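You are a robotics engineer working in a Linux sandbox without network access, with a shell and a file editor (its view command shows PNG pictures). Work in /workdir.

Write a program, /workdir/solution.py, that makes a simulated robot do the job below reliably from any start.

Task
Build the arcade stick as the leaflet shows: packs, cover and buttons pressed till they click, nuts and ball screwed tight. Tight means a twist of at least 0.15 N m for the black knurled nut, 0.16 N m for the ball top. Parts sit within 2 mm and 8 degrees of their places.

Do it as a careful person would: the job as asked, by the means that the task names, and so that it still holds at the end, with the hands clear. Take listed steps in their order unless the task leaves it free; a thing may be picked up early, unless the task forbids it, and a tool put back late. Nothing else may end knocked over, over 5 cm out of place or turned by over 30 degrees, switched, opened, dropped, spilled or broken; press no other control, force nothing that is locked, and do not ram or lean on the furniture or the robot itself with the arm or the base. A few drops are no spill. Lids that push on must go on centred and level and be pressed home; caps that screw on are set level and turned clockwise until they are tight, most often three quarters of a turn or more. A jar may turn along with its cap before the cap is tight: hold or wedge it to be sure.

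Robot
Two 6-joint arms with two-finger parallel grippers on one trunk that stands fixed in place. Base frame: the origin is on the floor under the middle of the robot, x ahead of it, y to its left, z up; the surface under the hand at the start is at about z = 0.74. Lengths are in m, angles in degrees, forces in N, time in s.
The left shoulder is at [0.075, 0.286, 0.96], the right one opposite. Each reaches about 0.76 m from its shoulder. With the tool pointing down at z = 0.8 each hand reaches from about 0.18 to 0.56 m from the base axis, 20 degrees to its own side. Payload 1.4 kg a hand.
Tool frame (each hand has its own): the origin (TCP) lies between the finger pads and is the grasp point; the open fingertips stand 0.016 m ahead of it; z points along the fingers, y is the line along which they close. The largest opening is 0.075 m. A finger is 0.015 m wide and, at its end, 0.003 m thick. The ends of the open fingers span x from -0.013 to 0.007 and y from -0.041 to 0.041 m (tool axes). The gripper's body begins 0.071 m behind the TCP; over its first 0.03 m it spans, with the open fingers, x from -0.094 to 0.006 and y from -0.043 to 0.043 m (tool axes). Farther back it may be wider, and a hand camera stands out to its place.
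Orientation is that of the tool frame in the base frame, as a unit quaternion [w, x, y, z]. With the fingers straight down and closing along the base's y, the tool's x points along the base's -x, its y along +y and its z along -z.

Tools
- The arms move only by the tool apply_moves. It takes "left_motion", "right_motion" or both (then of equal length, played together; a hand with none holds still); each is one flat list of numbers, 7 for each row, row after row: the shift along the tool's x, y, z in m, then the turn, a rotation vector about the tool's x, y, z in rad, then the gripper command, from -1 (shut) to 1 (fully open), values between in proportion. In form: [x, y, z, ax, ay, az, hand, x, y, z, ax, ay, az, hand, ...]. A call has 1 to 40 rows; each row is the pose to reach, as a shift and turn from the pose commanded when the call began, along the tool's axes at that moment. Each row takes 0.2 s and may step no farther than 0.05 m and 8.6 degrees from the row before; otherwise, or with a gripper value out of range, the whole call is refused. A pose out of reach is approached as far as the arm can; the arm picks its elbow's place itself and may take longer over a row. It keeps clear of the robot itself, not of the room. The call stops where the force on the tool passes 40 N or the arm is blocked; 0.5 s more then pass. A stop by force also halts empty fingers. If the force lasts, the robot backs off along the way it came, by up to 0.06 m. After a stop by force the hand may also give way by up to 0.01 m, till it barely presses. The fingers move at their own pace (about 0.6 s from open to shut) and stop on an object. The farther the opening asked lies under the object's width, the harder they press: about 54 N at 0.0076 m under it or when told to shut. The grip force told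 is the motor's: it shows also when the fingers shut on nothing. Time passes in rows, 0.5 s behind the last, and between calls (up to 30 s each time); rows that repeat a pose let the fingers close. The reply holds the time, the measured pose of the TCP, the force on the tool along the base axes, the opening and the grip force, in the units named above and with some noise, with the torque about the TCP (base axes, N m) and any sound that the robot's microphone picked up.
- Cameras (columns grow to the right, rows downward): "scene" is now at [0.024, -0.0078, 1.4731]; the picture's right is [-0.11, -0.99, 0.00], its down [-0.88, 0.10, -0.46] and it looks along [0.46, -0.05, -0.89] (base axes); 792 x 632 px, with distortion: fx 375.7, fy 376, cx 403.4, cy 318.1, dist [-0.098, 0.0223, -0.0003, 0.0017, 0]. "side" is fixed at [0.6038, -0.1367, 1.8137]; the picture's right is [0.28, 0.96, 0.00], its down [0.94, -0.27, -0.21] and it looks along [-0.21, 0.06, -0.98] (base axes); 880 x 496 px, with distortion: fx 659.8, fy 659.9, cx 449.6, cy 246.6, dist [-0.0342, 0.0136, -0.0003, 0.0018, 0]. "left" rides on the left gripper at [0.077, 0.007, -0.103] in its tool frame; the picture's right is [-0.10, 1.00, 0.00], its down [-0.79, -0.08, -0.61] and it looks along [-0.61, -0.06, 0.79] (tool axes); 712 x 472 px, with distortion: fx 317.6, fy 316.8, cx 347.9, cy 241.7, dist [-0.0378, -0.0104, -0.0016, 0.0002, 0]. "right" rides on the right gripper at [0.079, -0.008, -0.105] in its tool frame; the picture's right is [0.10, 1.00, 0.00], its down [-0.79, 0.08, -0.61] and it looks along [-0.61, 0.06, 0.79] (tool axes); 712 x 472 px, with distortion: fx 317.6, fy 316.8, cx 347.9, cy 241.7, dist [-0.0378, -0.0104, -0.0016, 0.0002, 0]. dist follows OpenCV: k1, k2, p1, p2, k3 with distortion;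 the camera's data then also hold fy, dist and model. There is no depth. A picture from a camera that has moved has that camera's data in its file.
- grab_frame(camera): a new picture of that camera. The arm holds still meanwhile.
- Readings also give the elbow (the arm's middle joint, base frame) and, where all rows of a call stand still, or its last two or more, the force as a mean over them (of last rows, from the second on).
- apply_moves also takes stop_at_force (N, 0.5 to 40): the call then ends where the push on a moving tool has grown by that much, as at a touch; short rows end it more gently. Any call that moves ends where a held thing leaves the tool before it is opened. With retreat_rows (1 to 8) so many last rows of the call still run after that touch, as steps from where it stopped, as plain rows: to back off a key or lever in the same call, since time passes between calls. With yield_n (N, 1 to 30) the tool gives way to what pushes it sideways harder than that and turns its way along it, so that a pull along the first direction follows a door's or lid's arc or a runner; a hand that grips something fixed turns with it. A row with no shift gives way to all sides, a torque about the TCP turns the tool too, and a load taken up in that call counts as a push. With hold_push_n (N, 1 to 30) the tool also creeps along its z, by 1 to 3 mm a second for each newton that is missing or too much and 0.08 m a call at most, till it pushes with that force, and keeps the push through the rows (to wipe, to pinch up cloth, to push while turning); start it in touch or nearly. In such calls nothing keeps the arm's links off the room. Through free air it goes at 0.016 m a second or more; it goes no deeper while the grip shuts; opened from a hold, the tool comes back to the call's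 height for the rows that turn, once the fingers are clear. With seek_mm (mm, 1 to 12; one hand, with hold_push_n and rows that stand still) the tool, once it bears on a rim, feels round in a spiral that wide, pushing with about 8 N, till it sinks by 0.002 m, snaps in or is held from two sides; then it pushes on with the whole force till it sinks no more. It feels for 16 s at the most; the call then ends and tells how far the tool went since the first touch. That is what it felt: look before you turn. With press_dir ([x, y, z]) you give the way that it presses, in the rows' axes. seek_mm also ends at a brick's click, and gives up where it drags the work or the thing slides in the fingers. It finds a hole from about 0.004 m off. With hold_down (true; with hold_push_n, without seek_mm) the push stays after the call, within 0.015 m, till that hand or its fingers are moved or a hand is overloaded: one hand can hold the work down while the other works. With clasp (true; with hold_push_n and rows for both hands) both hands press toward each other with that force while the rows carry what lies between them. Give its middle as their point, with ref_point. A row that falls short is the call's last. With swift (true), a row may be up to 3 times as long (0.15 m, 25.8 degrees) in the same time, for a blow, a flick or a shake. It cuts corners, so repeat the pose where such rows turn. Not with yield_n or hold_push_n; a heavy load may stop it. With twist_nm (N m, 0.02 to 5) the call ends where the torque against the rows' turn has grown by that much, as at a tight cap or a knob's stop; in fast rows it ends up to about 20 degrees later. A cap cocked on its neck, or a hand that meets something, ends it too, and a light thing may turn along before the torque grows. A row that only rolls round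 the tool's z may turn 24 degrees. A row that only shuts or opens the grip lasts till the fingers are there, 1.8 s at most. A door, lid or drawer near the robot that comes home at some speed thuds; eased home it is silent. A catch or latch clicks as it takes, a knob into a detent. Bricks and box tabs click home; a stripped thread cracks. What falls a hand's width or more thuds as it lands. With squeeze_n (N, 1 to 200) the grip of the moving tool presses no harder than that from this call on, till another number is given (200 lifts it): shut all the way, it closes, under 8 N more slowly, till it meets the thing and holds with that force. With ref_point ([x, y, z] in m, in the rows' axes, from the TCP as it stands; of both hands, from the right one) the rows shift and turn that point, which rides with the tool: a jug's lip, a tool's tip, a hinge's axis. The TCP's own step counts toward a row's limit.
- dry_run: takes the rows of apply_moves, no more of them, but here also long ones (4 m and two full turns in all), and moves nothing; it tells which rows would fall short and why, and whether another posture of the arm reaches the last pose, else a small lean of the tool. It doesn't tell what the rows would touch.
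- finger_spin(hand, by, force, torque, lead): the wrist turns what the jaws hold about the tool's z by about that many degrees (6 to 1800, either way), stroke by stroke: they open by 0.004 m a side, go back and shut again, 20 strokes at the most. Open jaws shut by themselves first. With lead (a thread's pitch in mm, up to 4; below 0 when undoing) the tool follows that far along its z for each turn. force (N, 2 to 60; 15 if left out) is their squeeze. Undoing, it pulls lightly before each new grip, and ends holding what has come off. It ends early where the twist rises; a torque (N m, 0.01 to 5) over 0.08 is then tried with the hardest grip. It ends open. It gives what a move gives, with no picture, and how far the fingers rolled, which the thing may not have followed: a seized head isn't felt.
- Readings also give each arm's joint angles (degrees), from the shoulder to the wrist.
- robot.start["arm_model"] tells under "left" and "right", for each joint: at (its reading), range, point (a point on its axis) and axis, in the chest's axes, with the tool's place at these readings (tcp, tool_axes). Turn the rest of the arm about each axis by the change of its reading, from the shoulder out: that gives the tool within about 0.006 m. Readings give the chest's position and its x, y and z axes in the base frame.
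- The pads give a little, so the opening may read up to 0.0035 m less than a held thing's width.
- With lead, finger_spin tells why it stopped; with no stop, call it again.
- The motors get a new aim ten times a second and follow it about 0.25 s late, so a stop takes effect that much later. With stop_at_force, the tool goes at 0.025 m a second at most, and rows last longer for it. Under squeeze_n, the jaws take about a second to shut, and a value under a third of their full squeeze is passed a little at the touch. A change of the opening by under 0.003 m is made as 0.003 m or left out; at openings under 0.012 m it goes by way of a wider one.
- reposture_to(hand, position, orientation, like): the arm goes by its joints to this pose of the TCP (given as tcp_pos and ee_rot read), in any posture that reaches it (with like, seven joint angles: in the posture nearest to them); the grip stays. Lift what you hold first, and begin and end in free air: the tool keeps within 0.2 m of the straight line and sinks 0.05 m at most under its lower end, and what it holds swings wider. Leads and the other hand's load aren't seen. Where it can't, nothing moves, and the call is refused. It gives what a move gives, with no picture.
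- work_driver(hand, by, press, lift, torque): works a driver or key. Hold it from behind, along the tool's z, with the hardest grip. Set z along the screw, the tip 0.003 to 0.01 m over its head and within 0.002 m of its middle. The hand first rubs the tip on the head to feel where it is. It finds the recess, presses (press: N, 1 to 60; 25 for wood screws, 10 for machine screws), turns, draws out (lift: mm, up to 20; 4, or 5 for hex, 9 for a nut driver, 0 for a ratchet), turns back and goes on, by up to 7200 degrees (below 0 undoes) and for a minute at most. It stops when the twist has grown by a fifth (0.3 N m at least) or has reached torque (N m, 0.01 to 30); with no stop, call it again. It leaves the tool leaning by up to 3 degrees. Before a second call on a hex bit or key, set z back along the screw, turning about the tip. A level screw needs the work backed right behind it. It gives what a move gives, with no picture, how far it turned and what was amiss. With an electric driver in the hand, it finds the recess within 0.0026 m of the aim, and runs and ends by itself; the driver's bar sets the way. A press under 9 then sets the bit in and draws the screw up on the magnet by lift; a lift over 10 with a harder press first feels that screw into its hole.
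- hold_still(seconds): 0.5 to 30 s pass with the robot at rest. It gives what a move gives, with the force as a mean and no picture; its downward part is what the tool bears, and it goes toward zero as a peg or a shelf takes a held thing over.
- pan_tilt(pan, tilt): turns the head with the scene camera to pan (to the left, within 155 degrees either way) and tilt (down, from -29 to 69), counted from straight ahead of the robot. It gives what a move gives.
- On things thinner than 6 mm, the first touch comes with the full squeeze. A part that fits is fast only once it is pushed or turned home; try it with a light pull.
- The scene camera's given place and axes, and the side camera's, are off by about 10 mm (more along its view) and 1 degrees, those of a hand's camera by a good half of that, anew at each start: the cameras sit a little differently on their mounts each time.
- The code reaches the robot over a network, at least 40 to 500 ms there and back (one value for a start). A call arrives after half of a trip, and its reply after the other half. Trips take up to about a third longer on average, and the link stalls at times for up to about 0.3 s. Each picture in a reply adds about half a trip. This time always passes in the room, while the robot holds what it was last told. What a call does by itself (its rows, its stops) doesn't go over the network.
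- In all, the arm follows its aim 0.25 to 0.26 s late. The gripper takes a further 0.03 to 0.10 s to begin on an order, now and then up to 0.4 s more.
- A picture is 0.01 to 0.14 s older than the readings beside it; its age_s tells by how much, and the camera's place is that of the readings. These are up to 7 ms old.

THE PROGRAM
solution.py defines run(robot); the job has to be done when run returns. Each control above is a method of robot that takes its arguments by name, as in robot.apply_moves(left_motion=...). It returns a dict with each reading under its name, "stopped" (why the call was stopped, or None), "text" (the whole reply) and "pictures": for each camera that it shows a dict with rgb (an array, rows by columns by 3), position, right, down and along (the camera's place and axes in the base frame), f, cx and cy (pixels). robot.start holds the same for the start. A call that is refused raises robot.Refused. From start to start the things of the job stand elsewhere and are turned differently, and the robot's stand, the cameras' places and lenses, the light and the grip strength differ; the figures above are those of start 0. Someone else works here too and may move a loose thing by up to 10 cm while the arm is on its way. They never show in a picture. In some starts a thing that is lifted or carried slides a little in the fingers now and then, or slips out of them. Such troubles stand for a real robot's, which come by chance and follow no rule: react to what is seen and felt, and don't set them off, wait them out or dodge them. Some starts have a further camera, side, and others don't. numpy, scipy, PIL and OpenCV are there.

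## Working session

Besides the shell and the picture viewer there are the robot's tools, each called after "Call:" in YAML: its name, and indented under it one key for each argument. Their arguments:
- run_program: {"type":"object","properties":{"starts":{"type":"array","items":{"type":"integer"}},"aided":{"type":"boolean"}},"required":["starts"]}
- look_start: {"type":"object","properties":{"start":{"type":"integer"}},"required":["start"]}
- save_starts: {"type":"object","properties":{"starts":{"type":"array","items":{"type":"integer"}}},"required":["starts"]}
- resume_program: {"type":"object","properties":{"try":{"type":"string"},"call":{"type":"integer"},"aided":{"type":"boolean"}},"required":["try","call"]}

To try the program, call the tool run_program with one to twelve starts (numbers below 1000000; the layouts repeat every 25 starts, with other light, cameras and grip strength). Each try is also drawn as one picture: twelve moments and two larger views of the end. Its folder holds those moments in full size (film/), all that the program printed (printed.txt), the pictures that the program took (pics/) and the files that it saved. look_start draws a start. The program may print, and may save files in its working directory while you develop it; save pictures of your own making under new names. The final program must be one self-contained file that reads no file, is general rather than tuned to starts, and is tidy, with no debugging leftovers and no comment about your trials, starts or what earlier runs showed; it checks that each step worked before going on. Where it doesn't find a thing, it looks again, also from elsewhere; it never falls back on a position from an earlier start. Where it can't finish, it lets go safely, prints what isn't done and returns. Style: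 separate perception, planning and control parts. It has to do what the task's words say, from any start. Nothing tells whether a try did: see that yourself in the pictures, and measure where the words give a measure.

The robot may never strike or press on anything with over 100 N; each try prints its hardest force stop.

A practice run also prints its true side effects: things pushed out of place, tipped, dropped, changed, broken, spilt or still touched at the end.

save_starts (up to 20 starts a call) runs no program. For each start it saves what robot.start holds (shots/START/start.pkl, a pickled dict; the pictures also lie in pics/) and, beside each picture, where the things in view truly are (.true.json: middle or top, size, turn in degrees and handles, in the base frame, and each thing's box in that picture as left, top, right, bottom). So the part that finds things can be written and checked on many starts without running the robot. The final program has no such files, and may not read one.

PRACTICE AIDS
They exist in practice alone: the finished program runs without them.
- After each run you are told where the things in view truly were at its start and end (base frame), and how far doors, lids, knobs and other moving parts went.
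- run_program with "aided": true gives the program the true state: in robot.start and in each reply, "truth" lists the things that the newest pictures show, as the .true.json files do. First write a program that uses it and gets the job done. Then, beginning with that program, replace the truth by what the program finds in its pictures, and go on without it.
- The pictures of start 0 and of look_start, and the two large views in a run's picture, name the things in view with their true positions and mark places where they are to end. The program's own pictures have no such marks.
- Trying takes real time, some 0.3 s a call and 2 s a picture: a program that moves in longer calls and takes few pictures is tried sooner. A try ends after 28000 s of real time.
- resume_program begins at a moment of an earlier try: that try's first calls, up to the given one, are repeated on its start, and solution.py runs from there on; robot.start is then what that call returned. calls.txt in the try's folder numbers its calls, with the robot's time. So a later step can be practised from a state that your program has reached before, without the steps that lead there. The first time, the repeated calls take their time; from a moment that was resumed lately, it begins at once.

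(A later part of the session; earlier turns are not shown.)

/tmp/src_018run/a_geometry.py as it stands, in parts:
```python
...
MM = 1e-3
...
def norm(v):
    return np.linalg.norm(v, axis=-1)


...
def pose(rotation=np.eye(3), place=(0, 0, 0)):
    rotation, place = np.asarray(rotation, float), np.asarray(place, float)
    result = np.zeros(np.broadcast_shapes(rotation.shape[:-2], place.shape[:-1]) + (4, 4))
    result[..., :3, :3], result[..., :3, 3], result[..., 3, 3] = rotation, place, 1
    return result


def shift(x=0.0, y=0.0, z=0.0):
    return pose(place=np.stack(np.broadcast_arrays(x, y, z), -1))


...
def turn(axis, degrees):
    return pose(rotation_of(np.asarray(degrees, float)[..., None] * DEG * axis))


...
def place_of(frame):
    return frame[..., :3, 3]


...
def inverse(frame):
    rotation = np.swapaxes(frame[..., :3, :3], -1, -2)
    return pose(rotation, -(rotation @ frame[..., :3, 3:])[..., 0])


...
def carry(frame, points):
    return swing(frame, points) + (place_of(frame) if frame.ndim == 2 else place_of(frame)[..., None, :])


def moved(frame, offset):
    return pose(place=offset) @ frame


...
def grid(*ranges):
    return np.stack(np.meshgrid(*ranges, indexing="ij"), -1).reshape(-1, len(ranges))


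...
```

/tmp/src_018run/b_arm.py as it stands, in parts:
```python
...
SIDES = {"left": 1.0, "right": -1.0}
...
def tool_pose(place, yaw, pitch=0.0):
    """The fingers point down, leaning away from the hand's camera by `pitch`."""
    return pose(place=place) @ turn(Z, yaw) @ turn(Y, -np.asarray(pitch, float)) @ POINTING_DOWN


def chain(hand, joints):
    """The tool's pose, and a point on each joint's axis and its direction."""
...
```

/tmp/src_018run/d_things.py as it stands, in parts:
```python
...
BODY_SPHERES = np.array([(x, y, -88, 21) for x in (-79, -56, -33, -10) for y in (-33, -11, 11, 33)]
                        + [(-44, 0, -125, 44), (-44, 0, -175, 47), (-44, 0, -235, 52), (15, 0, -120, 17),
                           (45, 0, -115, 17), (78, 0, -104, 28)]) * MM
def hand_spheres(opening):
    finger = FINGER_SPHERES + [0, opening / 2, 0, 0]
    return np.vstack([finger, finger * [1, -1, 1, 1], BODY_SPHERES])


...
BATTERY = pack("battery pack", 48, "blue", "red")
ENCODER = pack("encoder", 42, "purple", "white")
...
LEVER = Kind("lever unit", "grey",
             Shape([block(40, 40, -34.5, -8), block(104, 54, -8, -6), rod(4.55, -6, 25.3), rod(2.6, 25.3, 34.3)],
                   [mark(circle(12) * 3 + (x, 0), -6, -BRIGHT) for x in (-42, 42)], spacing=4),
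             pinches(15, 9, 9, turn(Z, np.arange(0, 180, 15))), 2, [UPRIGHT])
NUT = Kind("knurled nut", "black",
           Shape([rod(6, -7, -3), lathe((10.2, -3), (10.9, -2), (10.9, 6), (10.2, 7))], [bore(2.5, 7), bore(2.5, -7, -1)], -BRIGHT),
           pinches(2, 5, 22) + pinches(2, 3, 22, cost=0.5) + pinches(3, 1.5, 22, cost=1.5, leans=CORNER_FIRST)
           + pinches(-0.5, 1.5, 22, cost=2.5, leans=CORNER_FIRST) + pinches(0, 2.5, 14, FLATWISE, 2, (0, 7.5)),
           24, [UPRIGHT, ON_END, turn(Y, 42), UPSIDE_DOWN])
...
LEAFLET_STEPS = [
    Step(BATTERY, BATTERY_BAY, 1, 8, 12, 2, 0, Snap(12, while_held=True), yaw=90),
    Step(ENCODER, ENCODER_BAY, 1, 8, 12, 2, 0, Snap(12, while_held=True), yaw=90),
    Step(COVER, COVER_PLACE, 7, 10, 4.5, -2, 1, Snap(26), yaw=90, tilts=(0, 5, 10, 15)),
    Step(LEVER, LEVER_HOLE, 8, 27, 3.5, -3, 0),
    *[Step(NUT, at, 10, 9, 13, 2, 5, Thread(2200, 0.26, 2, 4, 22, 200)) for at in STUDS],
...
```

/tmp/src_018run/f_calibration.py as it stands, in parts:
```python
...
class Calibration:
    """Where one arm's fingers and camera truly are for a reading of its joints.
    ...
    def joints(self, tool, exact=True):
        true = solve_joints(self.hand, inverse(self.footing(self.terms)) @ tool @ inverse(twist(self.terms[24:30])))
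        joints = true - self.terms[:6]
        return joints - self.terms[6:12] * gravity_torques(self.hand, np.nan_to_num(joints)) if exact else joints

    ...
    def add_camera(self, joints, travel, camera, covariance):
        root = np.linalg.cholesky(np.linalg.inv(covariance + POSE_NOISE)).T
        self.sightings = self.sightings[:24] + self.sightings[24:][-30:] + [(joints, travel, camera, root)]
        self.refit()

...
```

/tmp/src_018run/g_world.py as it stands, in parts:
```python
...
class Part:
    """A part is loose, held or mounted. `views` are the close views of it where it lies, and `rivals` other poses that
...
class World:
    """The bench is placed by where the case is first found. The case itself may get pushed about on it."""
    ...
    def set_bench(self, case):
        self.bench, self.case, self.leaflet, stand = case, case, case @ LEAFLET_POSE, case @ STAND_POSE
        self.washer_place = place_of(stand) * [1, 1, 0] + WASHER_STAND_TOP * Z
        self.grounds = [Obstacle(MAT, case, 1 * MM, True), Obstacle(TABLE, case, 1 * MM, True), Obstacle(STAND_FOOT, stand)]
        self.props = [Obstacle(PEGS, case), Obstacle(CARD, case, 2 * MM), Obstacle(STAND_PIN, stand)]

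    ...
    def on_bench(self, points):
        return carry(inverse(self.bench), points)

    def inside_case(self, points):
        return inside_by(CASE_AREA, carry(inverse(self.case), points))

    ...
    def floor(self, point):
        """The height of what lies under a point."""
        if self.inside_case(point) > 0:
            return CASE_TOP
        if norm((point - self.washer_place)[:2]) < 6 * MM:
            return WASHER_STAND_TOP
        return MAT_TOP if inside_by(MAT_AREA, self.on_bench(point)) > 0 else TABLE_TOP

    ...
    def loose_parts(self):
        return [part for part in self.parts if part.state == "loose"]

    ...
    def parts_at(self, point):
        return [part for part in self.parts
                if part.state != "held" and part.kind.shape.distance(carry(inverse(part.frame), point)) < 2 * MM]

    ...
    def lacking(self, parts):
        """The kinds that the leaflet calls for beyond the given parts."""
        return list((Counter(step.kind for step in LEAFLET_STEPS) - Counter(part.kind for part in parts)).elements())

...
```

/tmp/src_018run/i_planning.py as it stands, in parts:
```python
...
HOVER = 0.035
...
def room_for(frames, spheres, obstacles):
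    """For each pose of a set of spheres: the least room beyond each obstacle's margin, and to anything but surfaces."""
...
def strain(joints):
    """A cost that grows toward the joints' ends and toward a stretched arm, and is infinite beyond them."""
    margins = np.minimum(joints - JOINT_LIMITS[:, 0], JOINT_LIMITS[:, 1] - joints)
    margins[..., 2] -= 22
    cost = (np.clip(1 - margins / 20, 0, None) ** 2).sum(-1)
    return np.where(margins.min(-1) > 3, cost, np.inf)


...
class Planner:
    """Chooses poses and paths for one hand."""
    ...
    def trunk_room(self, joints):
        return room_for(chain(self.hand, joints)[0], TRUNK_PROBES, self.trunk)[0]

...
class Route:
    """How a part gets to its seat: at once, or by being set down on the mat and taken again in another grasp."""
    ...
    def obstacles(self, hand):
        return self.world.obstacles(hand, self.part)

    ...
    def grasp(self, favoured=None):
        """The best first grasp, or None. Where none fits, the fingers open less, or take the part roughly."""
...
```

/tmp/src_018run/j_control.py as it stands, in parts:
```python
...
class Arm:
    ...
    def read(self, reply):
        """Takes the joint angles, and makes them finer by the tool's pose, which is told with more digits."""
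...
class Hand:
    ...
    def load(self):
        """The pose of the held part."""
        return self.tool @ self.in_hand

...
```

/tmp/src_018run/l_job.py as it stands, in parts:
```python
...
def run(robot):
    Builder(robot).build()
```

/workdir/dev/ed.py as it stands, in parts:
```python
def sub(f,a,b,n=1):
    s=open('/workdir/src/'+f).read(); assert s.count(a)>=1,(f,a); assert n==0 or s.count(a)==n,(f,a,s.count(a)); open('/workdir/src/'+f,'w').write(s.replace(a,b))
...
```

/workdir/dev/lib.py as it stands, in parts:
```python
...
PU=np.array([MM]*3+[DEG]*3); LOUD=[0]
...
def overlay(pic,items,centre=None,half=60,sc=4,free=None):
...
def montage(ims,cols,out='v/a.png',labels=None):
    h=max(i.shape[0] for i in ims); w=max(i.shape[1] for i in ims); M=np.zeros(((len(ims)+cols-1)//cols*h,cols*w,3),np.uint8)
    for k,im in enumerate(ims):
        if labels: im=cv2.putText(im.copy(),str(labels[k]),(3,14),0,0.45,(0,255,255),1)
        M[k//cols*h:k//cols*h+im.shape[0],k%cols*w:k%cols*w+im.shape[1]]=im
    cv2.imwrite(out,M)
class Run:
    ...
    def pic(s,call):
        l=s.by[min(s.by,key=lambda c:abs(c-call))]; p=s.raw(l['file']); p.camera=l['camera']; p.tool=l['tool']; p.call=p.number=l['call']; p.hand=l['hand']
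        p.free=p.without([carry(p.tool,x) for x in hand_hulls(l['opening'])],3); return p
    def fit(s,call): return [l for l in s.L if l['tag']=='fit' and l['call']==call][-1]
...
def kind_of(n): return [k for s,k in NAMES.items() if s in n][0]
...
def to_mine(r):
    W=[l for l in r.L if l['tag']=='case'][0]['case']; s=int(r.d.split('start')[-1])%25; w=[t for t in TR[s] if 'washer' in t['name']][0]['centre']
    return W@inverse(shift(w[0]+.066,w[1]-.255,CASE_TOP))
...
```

View /workdir/runs/018_start368/film.png

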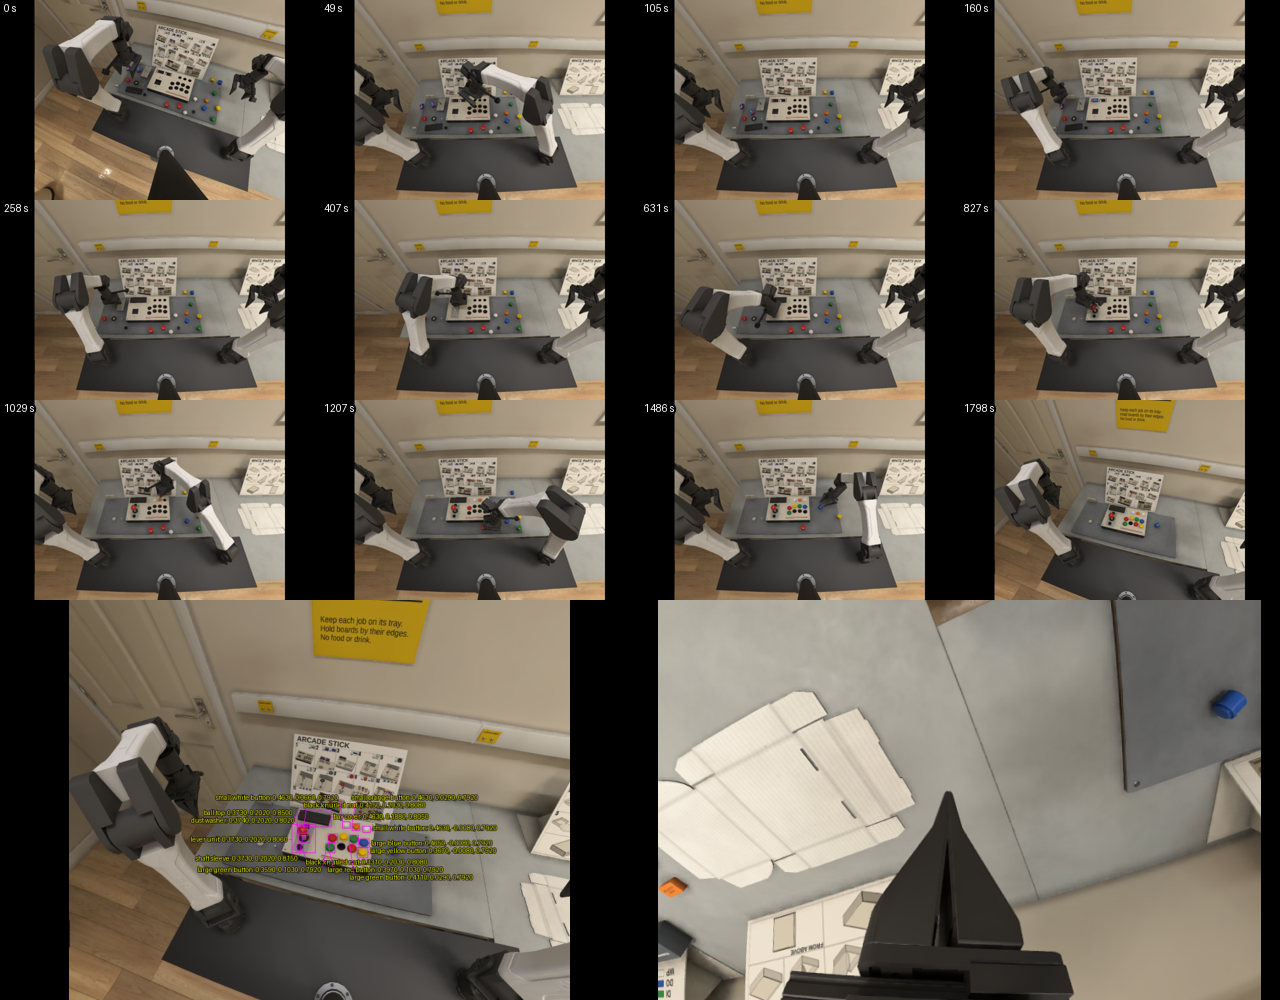

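```bash
cd /workdir; cat > /tmp/a.py <<'E'
exec(open('dev/lib.py').read())
import re
for d in sorted(glob.glob('runs/018_start*')+glob.glob('runs/014_start35[034]')):
    r=Run(d); last=None; kind=''; W=World(); W.set_bench([l for l in r.L if l["tag"]=="case"][0]["case"]); seen=set()
    for l in r.L:
        if l['tag']=='look': last=l
        if l['tag']=='play': pl=l
        if l['tag']=='say' and l['text'].startswith(('take','screw')): kind=l['text']
        if l['tag']=='say' and l['text'].startswith('at grasp') and kind[0]=='t' and last['tool'][2,0]>.55 and last['call'] not in seen:
            seen.add(last['call'])
            v=np.array(re.findall(r'-?\d+\.\d*',l['text']),float); h=last['hand']
            T=last['tool']; T0=chain(h,last['joints'])[0]; T1=chain(h,pl['joints'])[0]
            T=pose((T1@inverse(T0)@T)[:3,:3],place_of(T)+place_of(T1)-place_of(T0))
            c=carry(T,np.array([[-94,-43,-71],[-94,43,-71],[-13,0,16],[-60,0,-40]])*MM)
            print(d[-3:],l['call'],kind[5:16],h[0],'xz %.2f yz %.2f'%(T[2,0],T[2,1]),'miss %.1f'%v[2],'tcp %.1f'%(T[2,3]/MM),'clear',np.array([p[2]-W.floor(p) for p in c]).round(4)/MM,'at',(W.on_bench(c[:2].mean(0))[:2]/MM).round(),'op %.0f'%(pl['aims'][-1,6]/MM),(pl['aims'][-1,:6]+[0,.15,.08,.06,0,.02]-pl['joints']).round(1))
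E
python3 /tmp/a.py
```

```text
350 260 knurled nut l xz 0.72 yz 0.01 miss 10.8 tcp 779.7 clear [20.2 12.9 11.3 15.8] at [-164.  110.] op 32 [-0.   1.3  0.3 -1.9 -0.6 -0.2]
350 275 knurled nut l xz 0.61 yz -0.23 miss 3.5 tcp 773.6 clear [40.5 13.   5.5 19.7] at [-174.  113.] op 32 [ 0.   0.5 -0.  -0.5 -0.3 -0.2]
350 515 ball top le l xz 0.68 yz -0.02 miss 1.2 tcp 773.7 clear [23.4 21.4  5.2 14.6] at [ 57. 380.] op 45 [-0.   0.3 -0.2  0.2  0.  -0.3]
353 763 yellow butt r xz 0.74 yz 0.02 miss 8.5 tcp 783.2 clear [20.5 22.4 14.9 25.7] at [-218.  132.] op 43 [-0.2  0.9  0.2 -1.2 -0.5 -0.3]
354 332 knurled nut r xz 0.71 yz -0.01 miss 0.3 tcp 768.5 clear [13.1 11.9 -0.  14.5] at [-235.  187.] op 32 [ 0.   0.2 -0.   0.3  0.   0.1]
354 1873 yellow butt l xz 0.75 yz -0.02 miss 9.0 tcp 782.1 clear [11.2 17.6 13.7 15.5] at [-157.  361.] op 43 [ 0.2  1.3 -0.2 -1.3  1.5  0.3]
362 304 shaft sleev l xz 0.67 yz -0.00 miss 1.7 tcp 759.4 clear [ 9.5  9.2 -1.1  9.1] at [-47. 512.] op 24 [ 0.   0.4 -0.1 -0.  -0.1  0.1]
362 637 blue button r xz 0.64 yz 0.01 miss 0.3 tcp 764.9 clear [19.5 20.3  4.3 17.6] at [-106. -533.] op 43 [-0.  -0.2  0.8 -0.1  0.2  0.1]
362 709 yellow butt r xz 0.61 yz 0.26 miss 3.0 tcp 777.2 clear [14.1 36.7  9.3 22.8] at [  -1. -341.] op 43 [ 0.1  0.8 -0.6  0.3  0.1  0. ]
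365 351 ball top le l xz 0.72 yz -0.01 miss 2.1 tcp 774.5 clear [16.9 16.1  6.  19.3] at [ 12. 451.] op 45 [-0.1  0.5 -0.2  0.4  0.1 -0.1]
367 584 blue button r xz 0.74 yz 0.00 miss 2.0 tcp 774.5 clear [13.2 13.6  6.1 17.4] at [ -93. -442.] op 43 [ 0.   0.4 -0.  -0.1  0.1 -0.1]
368 302 shaft sleev l xz 0.66 yz -0.00 miss 0.6 tcp 758.6 clear [ 9.4  9.4 -2.   8.7] at [-147.  520.] op 24 [ 0.   0.2 -0.1 -0.  -0.1  0.1]
368 665 blue button r xz 0.73 yz 0.00 miss 6.4 tcp 779.6 clear [11.4 11.5 11.2 15.1] at [  82. -346.] op 43 [-0.1  0.8  0.  -0.8  0.3 -0.1]
368 688 blue button r xz 0.74 yz 0.00 miss 9.1 tcp 781.8 clear [11.2 11.5 13.4 15.9] at [  83. -347.] op 43 [ 0.   1.   0.3 -1.3  0.4  0.1]
368 708 blue button r xz 0.73 yz 0.00 miss 7.9 tcp 780.4 clear [11.5 11.9 12.  15.6] at [  84. -348.] op 43 [ 0.1  1.   0.1 -0.8  0.2 -0.3]
368 726 blue button r xz 0.75 yz 0.00 miss 10.2 tcp 783.5 clear [19.2 11.6 15.1 16.6] at [  85. -349.] op 43 [ 0.   1.2  0.3 -1.2  0.5 -0.2]
368 744 blue button r xz 0.73 yz 0.01 miss 8.1 tcp 780.8 clear [11.7 12.2 12.4 15.9] at [  84. -347.] op 43 [ 0.   0.8  0.5 -1.1  0.3  0. ]
369 642 red button  r xz 0.73 yz 0.00 miss 7.6 tcp 773.5 clear [13.5 13.6 13.  17.1] at [-137. -531.] op 43 [ 0.1  1.   0.  -0.8  0.  -0.1]
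369 658 red button  r xz 0.64 yz 0.01 miss 0.6 tcp 767.5 clear [22.1 22.9  6.9 20.2] at [-136. -531.] op 43 [-0.1  0.   0.3  0.1  0.1  0.1]
371 747 red button  l xz 0.74 yz 0.00 miss 8.7 tcp 782.4 clear [11.9 12.  14.  16.5] at [-124.  332.] op 43 [ 0.2  1.1  0.  -1.4  1.   0.1]
371 766 red button  l xz 0.73 yz -0.00 miss 7.1 tcp 780.5 clear [12.8 12.4 12.  16.1] at [-124.  332.] op 43 [ 0.1  1.   0.1 -0.8  0.7 -0.1]
371 787 red button  l xz 0.73 yz -0.00 miss 5.9 tcp 780.2 clear [12.3 12.2 11.7 15.8] at [-125.  332.] op 43 [ 0.1  0.9 -0.1 -0.8  0.4 -0. ]
371 808 red button  l xz 0.73 yz -0.01 miss 7.0 tcp 781.1 clear [12.6 12.2 12.7 16.3] at [-122.  332.] op 43 [ 0.2  0.9  0.3 -0.7  0.8 -0.2]
```

```bash
cd /workdir; cat dev/resume.py; exec 2>&1; python3 - <<'E'
exec(open('dev/ed.py').read())
sub('src/d_things.py','''                        + [(-44, 0, -125, 44),''','''                        + [(-100, y, -70, 9) for y in (-40, -20, 0, 20, 40)]
                        + [(-44, 0, -125, 44),''')
E
cat > /tmp/a.py <<'E'
exec(open('dev/lib.py').read())
r=Run('018_start373'); ims=[]
for c in (192,195,202,205):
    f=r.fit(c); p=r.pic(c); ims.append(overlay(p,[(NUT.shape,f['frame'])],half=70,sc=2.5)); print(f['frame'][:3,2])
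for c in (192,195): ims.append(cv2.resize(r.pic(c).rgb[...,::-1],(528,350))[:,89:439])
montage(ims,3)
E
python3 /tmp/a.py
```

```text
def restore(robot,name,call,steps):
    L=pickle.load(open('/workdir/runs/%s/log.pkl'%name,'rb')); now=robot.start
    robot.start=pickle.load(open('/workdir/shots/%s/start.pkl'%name.split('start')[1],'rb')); B=Builder(robot); robot.start=now
    B.world.set_bench([l for l in L if l['tag']=='case'][0]['case'])
    for h in B.crew.hands.values():
        h.arm.read(now); h.arm.aim=h.arm.joints; h.arm.opening_aim=h.arm.opening
        for l in L:
            if l['tag']=='look' and l['call']<=call and l['hand']==h.name and l['seen']: h.calibration.add_camera(l['joints'],l['travel'],*l['seen'][:2])
    for st in LEAFLET_STEPS[:steps]:
        p=Part(st.kind,B.world.case@st.seat,'mounted',is_fast=not isinstance(st.fastening,Thread)); B.world.parts.append(p); B.mounted[st]=p
    return B
Traceback (most recent call last):
  File "<stdin>", line 2, in <module>
  File "<string>", line 2, in sub
FileNotFoundError: [Errno 2] No such file or directory: '/workdir/src/src/d_things.py'
[-0.67 -0.01  0.74]
[-0.67 -0.05  0.74]
[-0.67 -0.03  0.74]
[-0.67 -0.02  0.74]
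```

View /workdir/v/a.png

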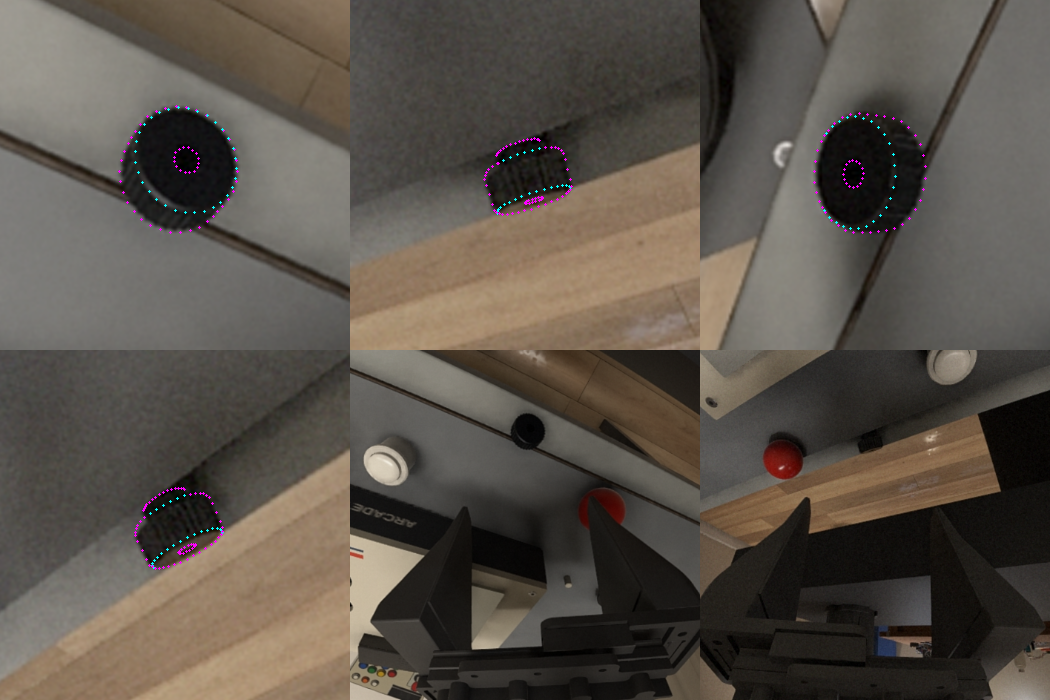

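```bash
cd /workdir; python3 - <<'E'
exec(open('dev/ed.py').read())
sub('d_things.py','''                        + [(-44, 0, -125, 44),''','''                        + [(-100, y, -70, 9) for y in (-40, -20, 0, 20, 40)]
                        + [(-44, 0, -125, 44),''')
E
cat > dev/state.py <<'E'
exec(open('dev/lib.py').read()); exec(open('src/i_planning.py').read())
def state(name,call,steps):
    """World (truth of the run's first pictures, improved by fits) and planners at a call of a run."""
    r=Run(name); W=World(); W.set_bench([l for l in r.L if l['tag']=='case'][0]['case']); M=to_mine(r); PL={}
    for h in SIDES:
        l=[l for l in r.looks if l['hand']==h][0]; c=Calibration(h,inverse(chain(h,l['joints'])[0])@l['told'])
        for l in r.looks:
            if l['call']<=call and l['hand']==h and l['seen']: c.add_camera(l['joints'],l['travel'],*l['seen'][:2])
        PL[h]=Planner(W,c)
    seen={}
    for c,T in r.truths.items():
        if c<=call:
            for t in T:
                try: k=kind_of(t['name'])
                except IndexError: continue
                p=carry(M,np.array(t['centre']))
                if W.inside_case(p)<0 and p[2]<.79: seen[k.name,tuple((p[:2]/.02).round())]=(k,p,t,c)
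    for st in LEAFLET_STEPS[:steps]: W.parts.append(Part(st.kind,W.case@st.seat,'mounted'))
    for k,p,t,c in sorted(seen.values(),key=lambda v:-v[3]):
        if k in W.lacking(W.parts) and not W.parts_at(p):
            fr=pose(turn(Z,t['yaw']+{BATTERY:180,ENCODER:180,LEVER:90}.get(k,0))[:3,:3],p)
            for f in r.L:
                if f['tag']=='fit' and f['call']<=call and f['kind']==k.name and norm(place_of(f['frame'])-p)<.012: fr=f['frame']
            W.parts.append(Part(k,fr))
    return r,W,PL
E
cat > /tmp/a.py <<'E'
exec(open('dev/state.py').read())
r,W,PL=state('018_start373',195,5)
print([(p.kind.name[:5],(place_of(p.frame)[:2]/MM).round()) for p in W.loose_parts() if place_of(p.frame)[0]<.32])
p=[p for p in W.loose_parts() if p.kind is NUT and p.frame[2,2]<.9][0]; print(p.frame)
for h,pl in PL.items(): print(h,(pl.calibration.terms[:6]),pl.calibration.terms[18:24]/PU)
R=Route(W,PL,p,LEAFLET_STEPS[5]); print(R.grasp())
yaw,pitch,roll=grid(np.arange(0,360,7.5),np.arange(-45,61,7.5),(-12,0,12)).T
T=tool_pose(place_of(p.frame)+.002*Z,yaw,pitch)@turn(X,roll)@shift(.0006,0,-.014)
for h,pl in PL.items():
    J=pl.calibration.joints(T,exact=False); s=np.isfinite(strain(J)); s2=np.isfinite(strain(pl.calibration.joints(moved(T,HOVER*Z),exact=False)))
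    tr=pl.trunk_room(np.nan_to_num(J)); tr2=pl.trunk_room(np.nan_to_num(pl.calibration.joints(moved(T,HOVER*Z),exact=False))); rm=room_for(T,hand_spheres(.031),W.obstacles(h,p))[0]
    print(h,len(T),'reach',s.sum(),(s&s2).sum(),'trunk',(s&s2&(tr>0)).sum(),(s&s2&(tr>0)&(tr2>0)).sum(),'room',(s&s2&(rm>0)).sum())
    m=np.where(s&s2,np.minimum(np.minimum(tr,tr2),rm),-1)
    for i in np.argsort(-m)[:10]: print('  ',yaw[i],pitch[i],roll[i],'trunk %.1f %.1f room %.1f'%(tr[i]/MM,tr2[i]/MM,rm[i]/MM),J[i])
E
python3 /tmp/a.py
```

```text
[('knurl', array([239., 205.])), ('ball ', array([264., 279.])), ('white', array([288., 127.])), ('green', array([288.,  68.])), ('blue ', array([ 285., -101.]))]
[[-0.74  0.06 -0.67  0.24]
 [-0.04 -1.   -0.05  0.2 ]
 [-0.67 -0.01  0.74  0.75]
 [ 0.    0.    0.    1.  ]]
left [-0.11  0.42  0.15  1.18  0.68 -0.82] [27.89  0.06 -2.47  0.15 -0.97  0.07]
right [-0.31  0.32 -0.06  3.33 -3.84  0.32] [41.93 -3.45 -2.99 -0.14 -0.86 -0.2 ]
None
left 2160 reach 626 623 trunk 230 229 room 53
   52.5 -15.0 0.0 trunk -1.9 7.8 room -1.4 [  7.04  17.81 148.36  20.83  76.09  59.27]
   90.0 0.0 -12.0 trunk -0.6 -0.3 room -3.5 [ 15.52  13.32 149.35  28.    85.69 105.78]
   82.5 0.0 -12.0 trunk 0.8 1.2 room -3.5 [ 16.55  14.46 147.71  28.78  86.99  99.43]
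   75.0 0.0 -12.0 trunk 2.0 2.4 room -3.5 [ 17.74  15.46 146.21  29.4   88.27  93.25]
   285.0 0.0 12.0 trunk 0.8 1.2 room -3.5 [ 32.91  18.87 140.42  27.96  79.87 -42.18]
   270.0 0.0 12.0 trunk -1.9 -1.5 room -3.5 [ 36.56  18.91 140.41  29.45  81.61 -53.52]
   67.5 0.0 -12.0 trunk 3.7 4.0 room -3.5 [ 19.07  16.34 144.86  29.86  89.53  87.21]
   277.5 0.0 12.0 trunk -0.8 -0.4 room -3.5 [ 34.74  18.96 140.31  28.79  80.7  -47.86]
   292.5 0.0 12.0 trunk 2.3 3.3 room -3.5 [ 31.07  18.65 140.74  26.97  79.12 -36.48]
   300.0 -15.0 0.0 trunk -3.7 0.3 room -1.4 [ 41.54  26.64 132.98  33.61  93.33 -17.39]
right 2160 reach 663 641 trunk 37 37 room 122
   307.5 -15.0 12.0 trunk -5.6 5.1 room -11.2 [ 65.06  71.7   44.75  64.39  74.36 114.41]
   315.0 -15.0 0.0 trunk -12.8 1.4 room -1.4 [ 66.41  60.29  66.74  44.05  79.02 111.35]
   112.5 37.5 -12.0 trunk -12.9 -7.0 room -12.7 [ 66.85  58.44  70.46  28.91  58.01 -44.33]
   105.0 37.5 -12.0 trunk -12.9 -7.7 room -10.5 [ 67.29  55.13  77.6   20.11  60.9  -35.36]
   90.0 30.0 -12.0 trunk -13.3 -11.8 room -5.5 [ 69.63  54.63  76.53  21.    71.38 -19.34]
   90.0 37.5 -12.0 trunk -13.3 -12.0 room -7.3 [ 68.67  50.36  88.29   6.28  68.57 -18.76]
   97.5 37.5 -12.0 trunk -13.3 -8.0 room -11.1 [ 67.9   52.48  83.48  12.58  64.45 -26.84]
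   90.0 22.5 -12.0 trunk -13.4 -11.9 room -5.1 [ 70.55  61.09  61.72  36.44  74.11 -19.53]
   90.0 15.0 -12.0 trunk -13.5 -12.0 room -4.6 [ 71.41  71.69  39.64  54.94  76.72 -19.38]
   82.5 15.0 -12.0 trunk -14.0 -13.5 room -4.6 [ 71.32  68.45  46.24  49.56  78.17 -11.81]
```

```bash
cd /workdir; wc -l dev/t_dry*.py; cat dev/t_dry4.py; python3 - <<'E'
import pickle,collections,re
D=pickle.load(open('/workdir/dev/dry.pkl','rb')); print(type(D),len(D)); print(D[0])
E
grep -l dry_run dev/*.py; grep -h "out of reach\|own \|itself" runs/018*/say.txt | cut -c1-250 | head
```

```text
  19 dev/t_dry.py
  15 dev/t_dry2.py
  20 dev/t_dry3.py
  17 dev/t_dry4.py
  71 total
exec(open('dev/t_dry3.py').read().split("S0=")[0])
F=hand_spheres(.05)[:2*len(FINGER_SPHERES)]/MM
F=F[F[:,3]>0][::1]
PF=carry(T,F[:,:3]*MM)/MM
B0=np.array([(-75,30,-80,25),(-15,30,-80,25),(-44,0,-125,44),(-44,0,-175,40),(-44,0,-235,35),(30,0,-115,17),(80,0,-112,24)],float)
p0=np.r_[B0.ravel(),160,790,862,430,25,60,300,60,880,1040,10]
def dist(p,detail=False):
    s=p[:-11].reshape(-1,4); s=np.vstack([s,s[:2]*[1,-1,1,1]]); c=p[-11:]; P=np.concatenate([carry(T,s[:,:3]*MM)/MM,PF],1); r=np.r_[s[:,3],F[:,3]]
    d=np.stack([boxd(P,np.array([-200,-c[3],c[1]]),np.array([c[0],c[3],c[2]]))-c[4],cyl(P,c[5:7],c[7],c[8],c[9])-c[10]],-1)-r[:,None]
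    return d if detail else d.reshape(len(T),-1).min(1)
y=np.where(bad,-1,1)
def res(p,w): return np.r_[np.sqrt(2*np.logaddexp(0,-y*dist(p)/w)+1e-9),(p-p0)/15]
p=p0.copy()
for w in (6,3,1.5):
    p=least_squares(res,p,args=(w,),loss='soft_l1',max_nfev=25).x; d=dist(p); print(w,'missed bad',(bad&(d>0)).sum(),'false',(~bad&(d<0)).sum(),bad.sum(),np.sort(d[bad])[-8:])
print(p[:-11].reshape(-1,4),p[-11:]); D=dist(p,True)
import collections; print(collections.Counter(tuple(map(int,np.unravel_index(x.argmin(),x.shape))) for x in D[bad]))
<class 'list'> 1631
(array([-28.48601264,  24.10789984, 130.63889475,  29.55030435,
       100.19450471, -46.93694687]), array([[-0.93289084,  0.32778739, -0.14923175,  0.24118216],
       [ 0.31189106,  0.94245962,  0.12039036,  0.4678014 ],
       [ 0.18010734,  0.06576701, -0.9814459 ,  0.77590314],
       [ 0.        ,  0.        ,  0.        ,  1.        ]]), False, 0, 1)
dev/e3.py
dev/e9.py
72 124s bore False -0.00 shown 998 turned 0 tilt 0 [ 1.19  0.73 -1.53]
343 745s bore False -0.00 shown 1005 turned 0 tilt 0 [ 0.19  0.09 -0.33]
345 748s bore False 0.06 shown 1000 turned 0 tilt 0 [0.05 0.19 0.32]
348 753s bore False 0.06 shown 1004 turned 0 tilt 0 [-0.44  0.12  0.76]
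355 769s bore True 1.45 shown 999 turned 0 tilt 75 [-0.41 -1.16  1.24]
694 1514s set down [ 460.87 -270.84  772.48] cost 12.9 lean 35 tilt 85
63 120s set down [449.54 362.42 777.12] cost 7.2 lean 37 tilt 0
115 216s bore False -0.00 shown 998 turned 0 tilt 2 [ 1.37  0.43 -2.03]
336 727s bore False -0.00 shown 1003 turned 0 tilt 2 [ 0.52  0.12 -0.82]
338 732s bore False 0.19 shown 982 turned 0 tilt 2 [0.22 0.64 1.01]
```

```bash
cd /workdir; cat > /tmp/a.py <<'E'
exec(open('dev/state.py').read())
r,W,PL=state('018_start373',195,5)
p=[p for p in W.loose_parts() if p.kind is NUT and p.frame[2,2]<.9][0]
pl=PL['left']; obs=W.obstacles('left',p)
for dz in (.004,.007):
  print('tip at',p.frame[2,3]+dz)
  for pitch in (-30,-25,-20,-15,-10,-5,0):
    row=''
    for yaw in (-75,-60,-45,-30,-15,0,15,30,45,60,75):
        best=None
        roll=np.arange(-24,25,4.); T=tool_pose(place_of(p.frame)+dz*Z-.002*X,yaw+0*roll,pitch)@turn(X,roll)@shift(0,0,-.016)
        J=pl.calibration.joints(T,exact=False); tr=np.where(np.isfinite(strain(J)),pl.trunk_room(np.nan_to_num(J)),-1); rm=room_for(T,hand_spheres(.029),obs)[0]
        i=np.minimum(tr,rm).argmax(); row+=' %3d:%4.0f/%3.0f'%(roll[i],tr[i]/MM,rm[i]/MM)
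    print('%3d'%pitch,row)
E
python3 /tmp/a.py
```

```text
tip at 0.7531770094092071
-30    0:  -9/ -8  -8:  -4/ -8 -24: -14/-14 -24: -11/-23   0:  14/-30   0:  15/-30  24:  -3/-23  16:   2/-14   4:  14/-14   4:   4/ -8  -8:   5/ -1
-25    8:   1/ -4  -8:  -6/ -7 -16:  -9/-12 -16:  -8/-17   0:   5/-19   0:   6/-19  16:  -2/-17  16:  -5/-12   4:   8/ -9   0:   6/ -4  -8:   4/ -1
-20    8:  -1/ -0  -4:  -4/ -6  -8:  -7/ -6  -8:  -7/ -9   0:  -3/-11   0:  -3/-11   8:  -4/ -9   8:  -4/ -6   4:   1/ -3   0:   4/  2  -8:   2/ -0
-15    8:  -2/  0   4:   3/ -1   4:  -4/ -1   8:  -6/ -6   4:  -9/ -6   4: -10/ -7  -4:  -8/ -6  -4:  -5/ -3  -4:   0/ -1  -4:   5/  1  -8:   1/  0
-10   12:   2/ -0   8:   1/  1  16:  -3/ -4  24: -12/-11   0: -15/  2   0: -14/  0   0: -14/  2 -24: -11/-11 -12:  -2/ -0  -4:   1/  2 -12:   4/ -0
 -5   12:   1/  0  12:  -1/  0  24:  -4/ -4   0: -20/  4   0: -20/  4   0: -19/  4   0: -19/  4   0: -18/  4 -24:  -2/ -4 -12:   4/  0 -12:   2/  0
  0   16:   5/ -0  20:   4/ -2  24: -12/ -3   0: -26/  4   0: -26/  4   0: -25/  5   0: -24/  4  -4: -24/  3 -24: -11/ -3 -16:   2/ -0 -12:   1/  1
tip at 0.7561770094092071
-30    4:  -4/ -7  -8:  -4/ -8 -24: -11/-14 -24:  -9/-23   0:  16/-27   0:  17/-27  24:  -0/-20  16:   4/-14   4:  16/-12   4:   4/ -6  -8:   5/  2
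-25    8:   1/ -1  -8:  -6/ -7 -16:  -6/ -9 -20:  -9/-15   0:   8/-16   0:   8/-16  16:   0/-14  16:  -2/-10   4:  10/ -7   0:   6/ -1  -8:   4/  2
-20    8:  -1/  0  -4:  -4/ -3  -8:  -4/ -3  -4:  -2/ -7   0:  -0/ -8   0:   0/ -8   8:  -2/ -6   8:  -1/ -3   4:   4/ -1  -4:   8/  4  -8:   2/  3
-15   12:   3/ -1   4:   3/  2   4:  -1/  2   8:  -4/ -3   4:  -7/ -6   4:  -7/ -6   0:  -6/ -1  -4:  -2/ -0  -4:   3/  1  -4:   5/  4 -12:   6/  2
-10   12:   2/  3   8:   3/  4  16:  -1/ -1  24: -11/-10   0: -12/  5   0: -11/  3   0: -11/  5 -16:  -9/ -2 -12:  -0/  3  -8:   7/  4 -12:   4/  3
 -5   16:   6/  2  16:   6/  2  24:  -3/ -1   0: -17/  7   0: -17/  7   0: -16/  7   0: -16/  7   0: -15/  7 -24:  -1/ -1 -12:   5/  3 -12:   2/  3
  0   16:   5/  3  20:   5/  1  24: -12/  0   0: -23/  7   0: -23/  7   0: -22/  8   0: -21/  7  -4: -21/  6 -24: -10/  0 -16:   3/  3 -16:   6/  3
```

```bash
cd /workdir; awk '/===== 8 /{f=1} /===== 9 /{f=0} f' runs/018_start364/say.txt | cut -c1-170 | sed 's/  */ /g' | grep -v "^[0-9]* [0-9]*s >>" | head -75
```

```text
462 893s ===== 8 ball top cpu 51
464 895s identify ball top -> ball top views 1 rivals 0 score 1.67 tilt 1 slant 31 [-0.56 0.7 0.01] [398.87 92.77 764.94]
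464 895s bore False 0.03 shown 997 turned 0 tilt 0 [-0.12 0.13 -0.32]
467 904s identify ball top -> ball top views 2 rivals 0 score 1.66 tilt 4 slant 30 [-0.12 0.25 0.11] [398.75 93.02 765.05]
467 904s bore False 0.00 shown 1002 turned 0 tilt 0 [-0.12 0.14 0.32]
468 909s take ball top right cost 1.0 lean 23 width 0.035 rough False
471 915s identify ball top -> ball top views 3 rivals 0 score 0.74 tilt 0 slant 44 [-0.77 -1.47 -0.33] [397.98 91.55 764.72]
471 915s bore False 0.01 shown 997 turned 0 tilt 0 [-1.61 -2.34 -0.98]
472 920s at grasp [ 0.44 0.7 -0.87 -0.01 -0.27 0.16]
473 921s gripped 0.0331 51.1 0.035
475 922s held ball top evidence 0.08 0.70 0.70 support 0.75 34 [ 2.19 0.13 1.02 -0.01 0. -0.01]
478 929s bore True 1.55 shown 998 turned 1 tilt 76 [-1.93 1.68 0.76]
479 932s hover cost 0.7 lean 23
482 938s held ball top evidence 0.57 0.61 0.61 support 0.64 35 [-0.43 -0.1 0.32 -0.01 0. 0. ]
483 944s lowered to 2.0 [-3.15 -0.48 6.42 -0.73 0.52 0.06] [-0.9, -0.2, 1.3]
485 949s pull 4.710866603076291 [-1.5, -1.6, 0.3]
488 953s screw right sweep 140.0 lean 38
492 962s at grasp [ 3. 0.37 7.04 0.47 -0.77 0.1 ]
494 966s at grasp [-0.24 1.01 4.79 0.17 -0.56 -0. ]
496 970s at grasp [ 0.75 0.53 3.13 0.24 -0.54 0.17]
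499 975s MISHAP the fingers missed what they were to turn
501 978s ===== 8 ball top cpu 53
503 980s CASE MOVED [ 4.64 4.77 0. 0. 0. -0.18] [ 0.53 2.21 0. 0. 0. -0.64]
505 983s seated ball top evidence 0.04 support 0.00 48 [0. 0. 0. 0. 0. 0.]
508 991s seated ball top evidence 0.04 support 0.00 46 [0. 0. 0. 0. 0. 0.]
510 993s seated ball top evidence 0.04 support 0.00 46 [-0. -0. 4.95 0. 0. -0. ]
510 993s NOT SEATED ball top
510 993s truth []
512 995s identify ball top -> ball top views 1 rivals 3 score -0.07 tilt 0 slant 35 [ 4.67 -25.02 -33.9 ] [528.17 -12.91 815.1 ]
515 1005s identify ball top -> ball top views 1 rivals 3 score -0.11 tilt 0 slant 36 [-12.04 12.04 -33.9 ] [511.46 24.15 815.1 ]
518 1014s identify ball top -> red button views 1 rivals 2 score 0.80 tilt 85 slant 54 [-15.07 -82.99 -35.2 ] [508.43 -70.88 813.8 ]
521 1024s identify red button -> ball top views 1 rivals 0 score 1.55 tilt 4 slant 33 [ -1.31 -15.59 -10.16] [507.13 -86.47 803.64]
521 1024s bore False 0.02 shown 1001 turned 0 tilt 4 [-0.06 0.13 -0.21]
523 1026s identify ball top -> ball top views 2 rivals 0 score 1.44 tilt 4 slant 49 [ 1.36 -0.86 1.07] [508.49 -87.33 804.71]
523 1026s bore False 0.11 shown 997 turned 0 tilt 4 [ 1.2 0.65 -1.07]
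523 1026s take ball top right cost 8.6 lean 4 width 0.035 rough False
526 1032s identify ball top -> ball top views 3 rivals 0 score 1.56 tilt 4 slant 24 [-1.14 -0.24 0.14] [507.35 -87.57 804.85]
526 1032s bore False 0.08 shown 1002 turned 0 tilt 4 [-0.37 0.47 -1.19]
527 1038s at grasp [ 0.79 0.85 2.29 0.14 -0.29 0.13]
529 1041s at grasp [ 0.32 0.23 -1.92 0.04 0.02 0.24]
531 1045s at grasp [ 1.71 1.35 2.16 0.15 -0.32 0.27]
533 1048s gripped 0.0331 51.2 0.035
535 1049s held ball top evidence 0.55 0.63 0.49 support 0.67 29 [ 0.44 -0.05 -0.86 0.01 0. 0.01]
538 1057s bore True 1.14 shown 999 turned 36 tilt 62 [-1.07 0.39 0.77]
539 1060s hover cost 1.8 lean 36
542 1064s held ball top evidence 0.58 0.61 0.61 support 0.63 39 [-0.37 0.13 0.32 0.01 0. -0.01]
543 1070s lowered to 2.0 [-0.92 1.85 6.08 0.1 0.1 0.18] [-1.2, -0.3, 1.1]
545 1076s pull 7.914727410847755 [5.7, 4.7, 1.0]
546 1077s hover cost 1.8 lean 36
549 1082s held ball top evidence 0.61 0.62 0.61 support 0.65 39 [ 0.23 -0.06 -0.18 -0. 0. -0. ]
550 1087s lowered to 2.0 [0.36 1.15 5.8 0.41 0.16 0.18] [0.1, 0.3, 2.1]
552 1092s pull 10.848092281650734 [0.3, 0.4, -0.9]
553 1093s hover cost 1.8 lean 36
556 1098s held ball top evidence 0.64 0.63 0.62 support 0.66 39 [ 0.04 0.02 0.09 -0.01 0. -0. ]
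557 1103s lowered to 2.0 [-0.66 -0.33 5.08 0.11 0.39 -0.13] [-0.3, -1.7, 1.0]
559 1108s pull -9.883080205011385 [-4.4, -6.2, -9.3]
562 1112s screw right sweep 130.0 lean 38
566 1120s at grasp [-0.1 -1.79 -2.89 -0.14 0.29 0.1 ]
568 1124s at grasp [-0.21 -1.23 -5.09 -0.23 0.5 -0.25]
570 1128s at grasp [ 1.89 0.09 2.33 0.14 -0.46 0.05]
574 1135s stroke 130.0 True lag [ 0.3 0.47 -1.53 1.65 1.13 0.05] [0.23, -0.03, 0.11] [-5.6, -5.8, -0.5] 0.0331 [ 1.44 -1.01 -7.29] [ 0.04 0.47 -6.36]
577 1144s stroke 130.0 True lag [ 0.44 0.64 -1.18 1.26 1.23 -0.08] [0.29, -0.16, 0.09] [-4.5, -6.6, -0.2] 0.0329 [ 1.72 -0.63 -4.61] [ 0.23 0.61 -3.88]
580 1152s stroke 130.0 True lag [ 0.59 1.26 -2.64 2.29 1.45 0.06] [0.18, 0.05, 0.04] [-4.6, -5.9, 0.3] 0.0331 [ 1.37 1.15 -4.32] [-0.01 -0.78 -5.19]
583 1161s stroke 130.0 True lag [ 0.59 0.66 -1.73 1.5 1.33 -0.11] [0.39, -0.2, 0.02] [-1.5, -3.3, -2.5] 0.0334 [ 0.99 1.06 -5.37] [-0.1 -1.19 -6.38]
586 1170s stroke 130.0 True lag [ 0.36 0.74 -0.49 0.54 0.7 -0.3 ] [0.34, -0.19, 0.09] [-4.9, -6.3, -1.0] 0.0329 [ 0.49 0.41 -0.56] [0.85 0.26 0.59]
589 1179s stroke 130.0 True lag [ 0.56 -0.2 -0.03 0.02 1.44 -0.53] [0.48, -0.2, -0.02] [-5.4, -7.8, -2.1] 0.0331 [ 1.36 0.92 -4.71] [-0.63 -0.72 -6.64]
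592 1187s stroke 130.0 True lag [ 0.56 0.98 -1.82 1.57 1.51 -0.3 ] [0.24, -0.01, 0.11] [-0.4, -1.9, -0.7] 0.0336 [ 0.58 0.94 -4.31] [-0.11 -0.08 -4.08]
595 1196s stroke 130.0 True lag [ 0.37 0.48 -0.41 0.09 0.81 -0.38] [0.36, -0.34, 0.04] [-6.1, -6.4, -0.5] 0.0329 [-0.39 2.28 -0.51] [-0.67 -0.77 -1.75]
598 1204s stroke 130.0 True lag [ 0.59 0.21 -0.85 1.11 1.53 -0.39] [0.31, -0.06, 0.07] [0.0, -3.5, -0.5] 0.0329 [ 0.09 1.21 -7.8 ] [ 0.69 0.28 -6.42]
601 1213s stroke 130.0 True lag [ 0.47 0.86 -2.19 1.65 1.75 -0.53] [0.22, 0.03, 0.04] [-3.6, -5.9, -2.1] 0.0334 [-0.42 -0.25 -6.88] [-1.99 0.36 -7.27]
604 1222s stroke 130.0 True lag [ 0.49 0.45 -0.76 0.66 1.62 -0.45] [0.37, -0.17, 0.05] [-5.6, -5.8, -3.0] 0.0329 [-0.3 0.28 -5.75] [-0.8 0.7 -4.29]
607 1230s stroke 130.0 True lag [ 0.51 0.66 -1.34 0.78 1.39 -0.3 ] [0.5, -0.25, 0.1] [-5.6, -7.1, 0.3] 0.0334 [-0.89 0.96 -4.05] [-1.51 -1.09 -4.91]
610 1238s stroke 130.0 True lag [ 0.43 0.94 -0.73 0.49 1.14 -0.24] [0.5, -0.29, 0.07] [-6.2, -7.4, -0.4] 0.0334 [-1.01 0.9 0.01] [-0.19 0.15 0.73]
613 1247s stroke 130.0 True lag [ 0.4 0.85 -1.26 0.57 1.25 -0.29] [0.43, -0.28, 0.05] [-5.8, -6.9, -1.8] 0.0329 [-0.12 1.46 -1.09] [-1.98 -0.67 -2.82]
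614 1247s truth [([0.523, 0.004, 0.851], 165.0, 0)]
```

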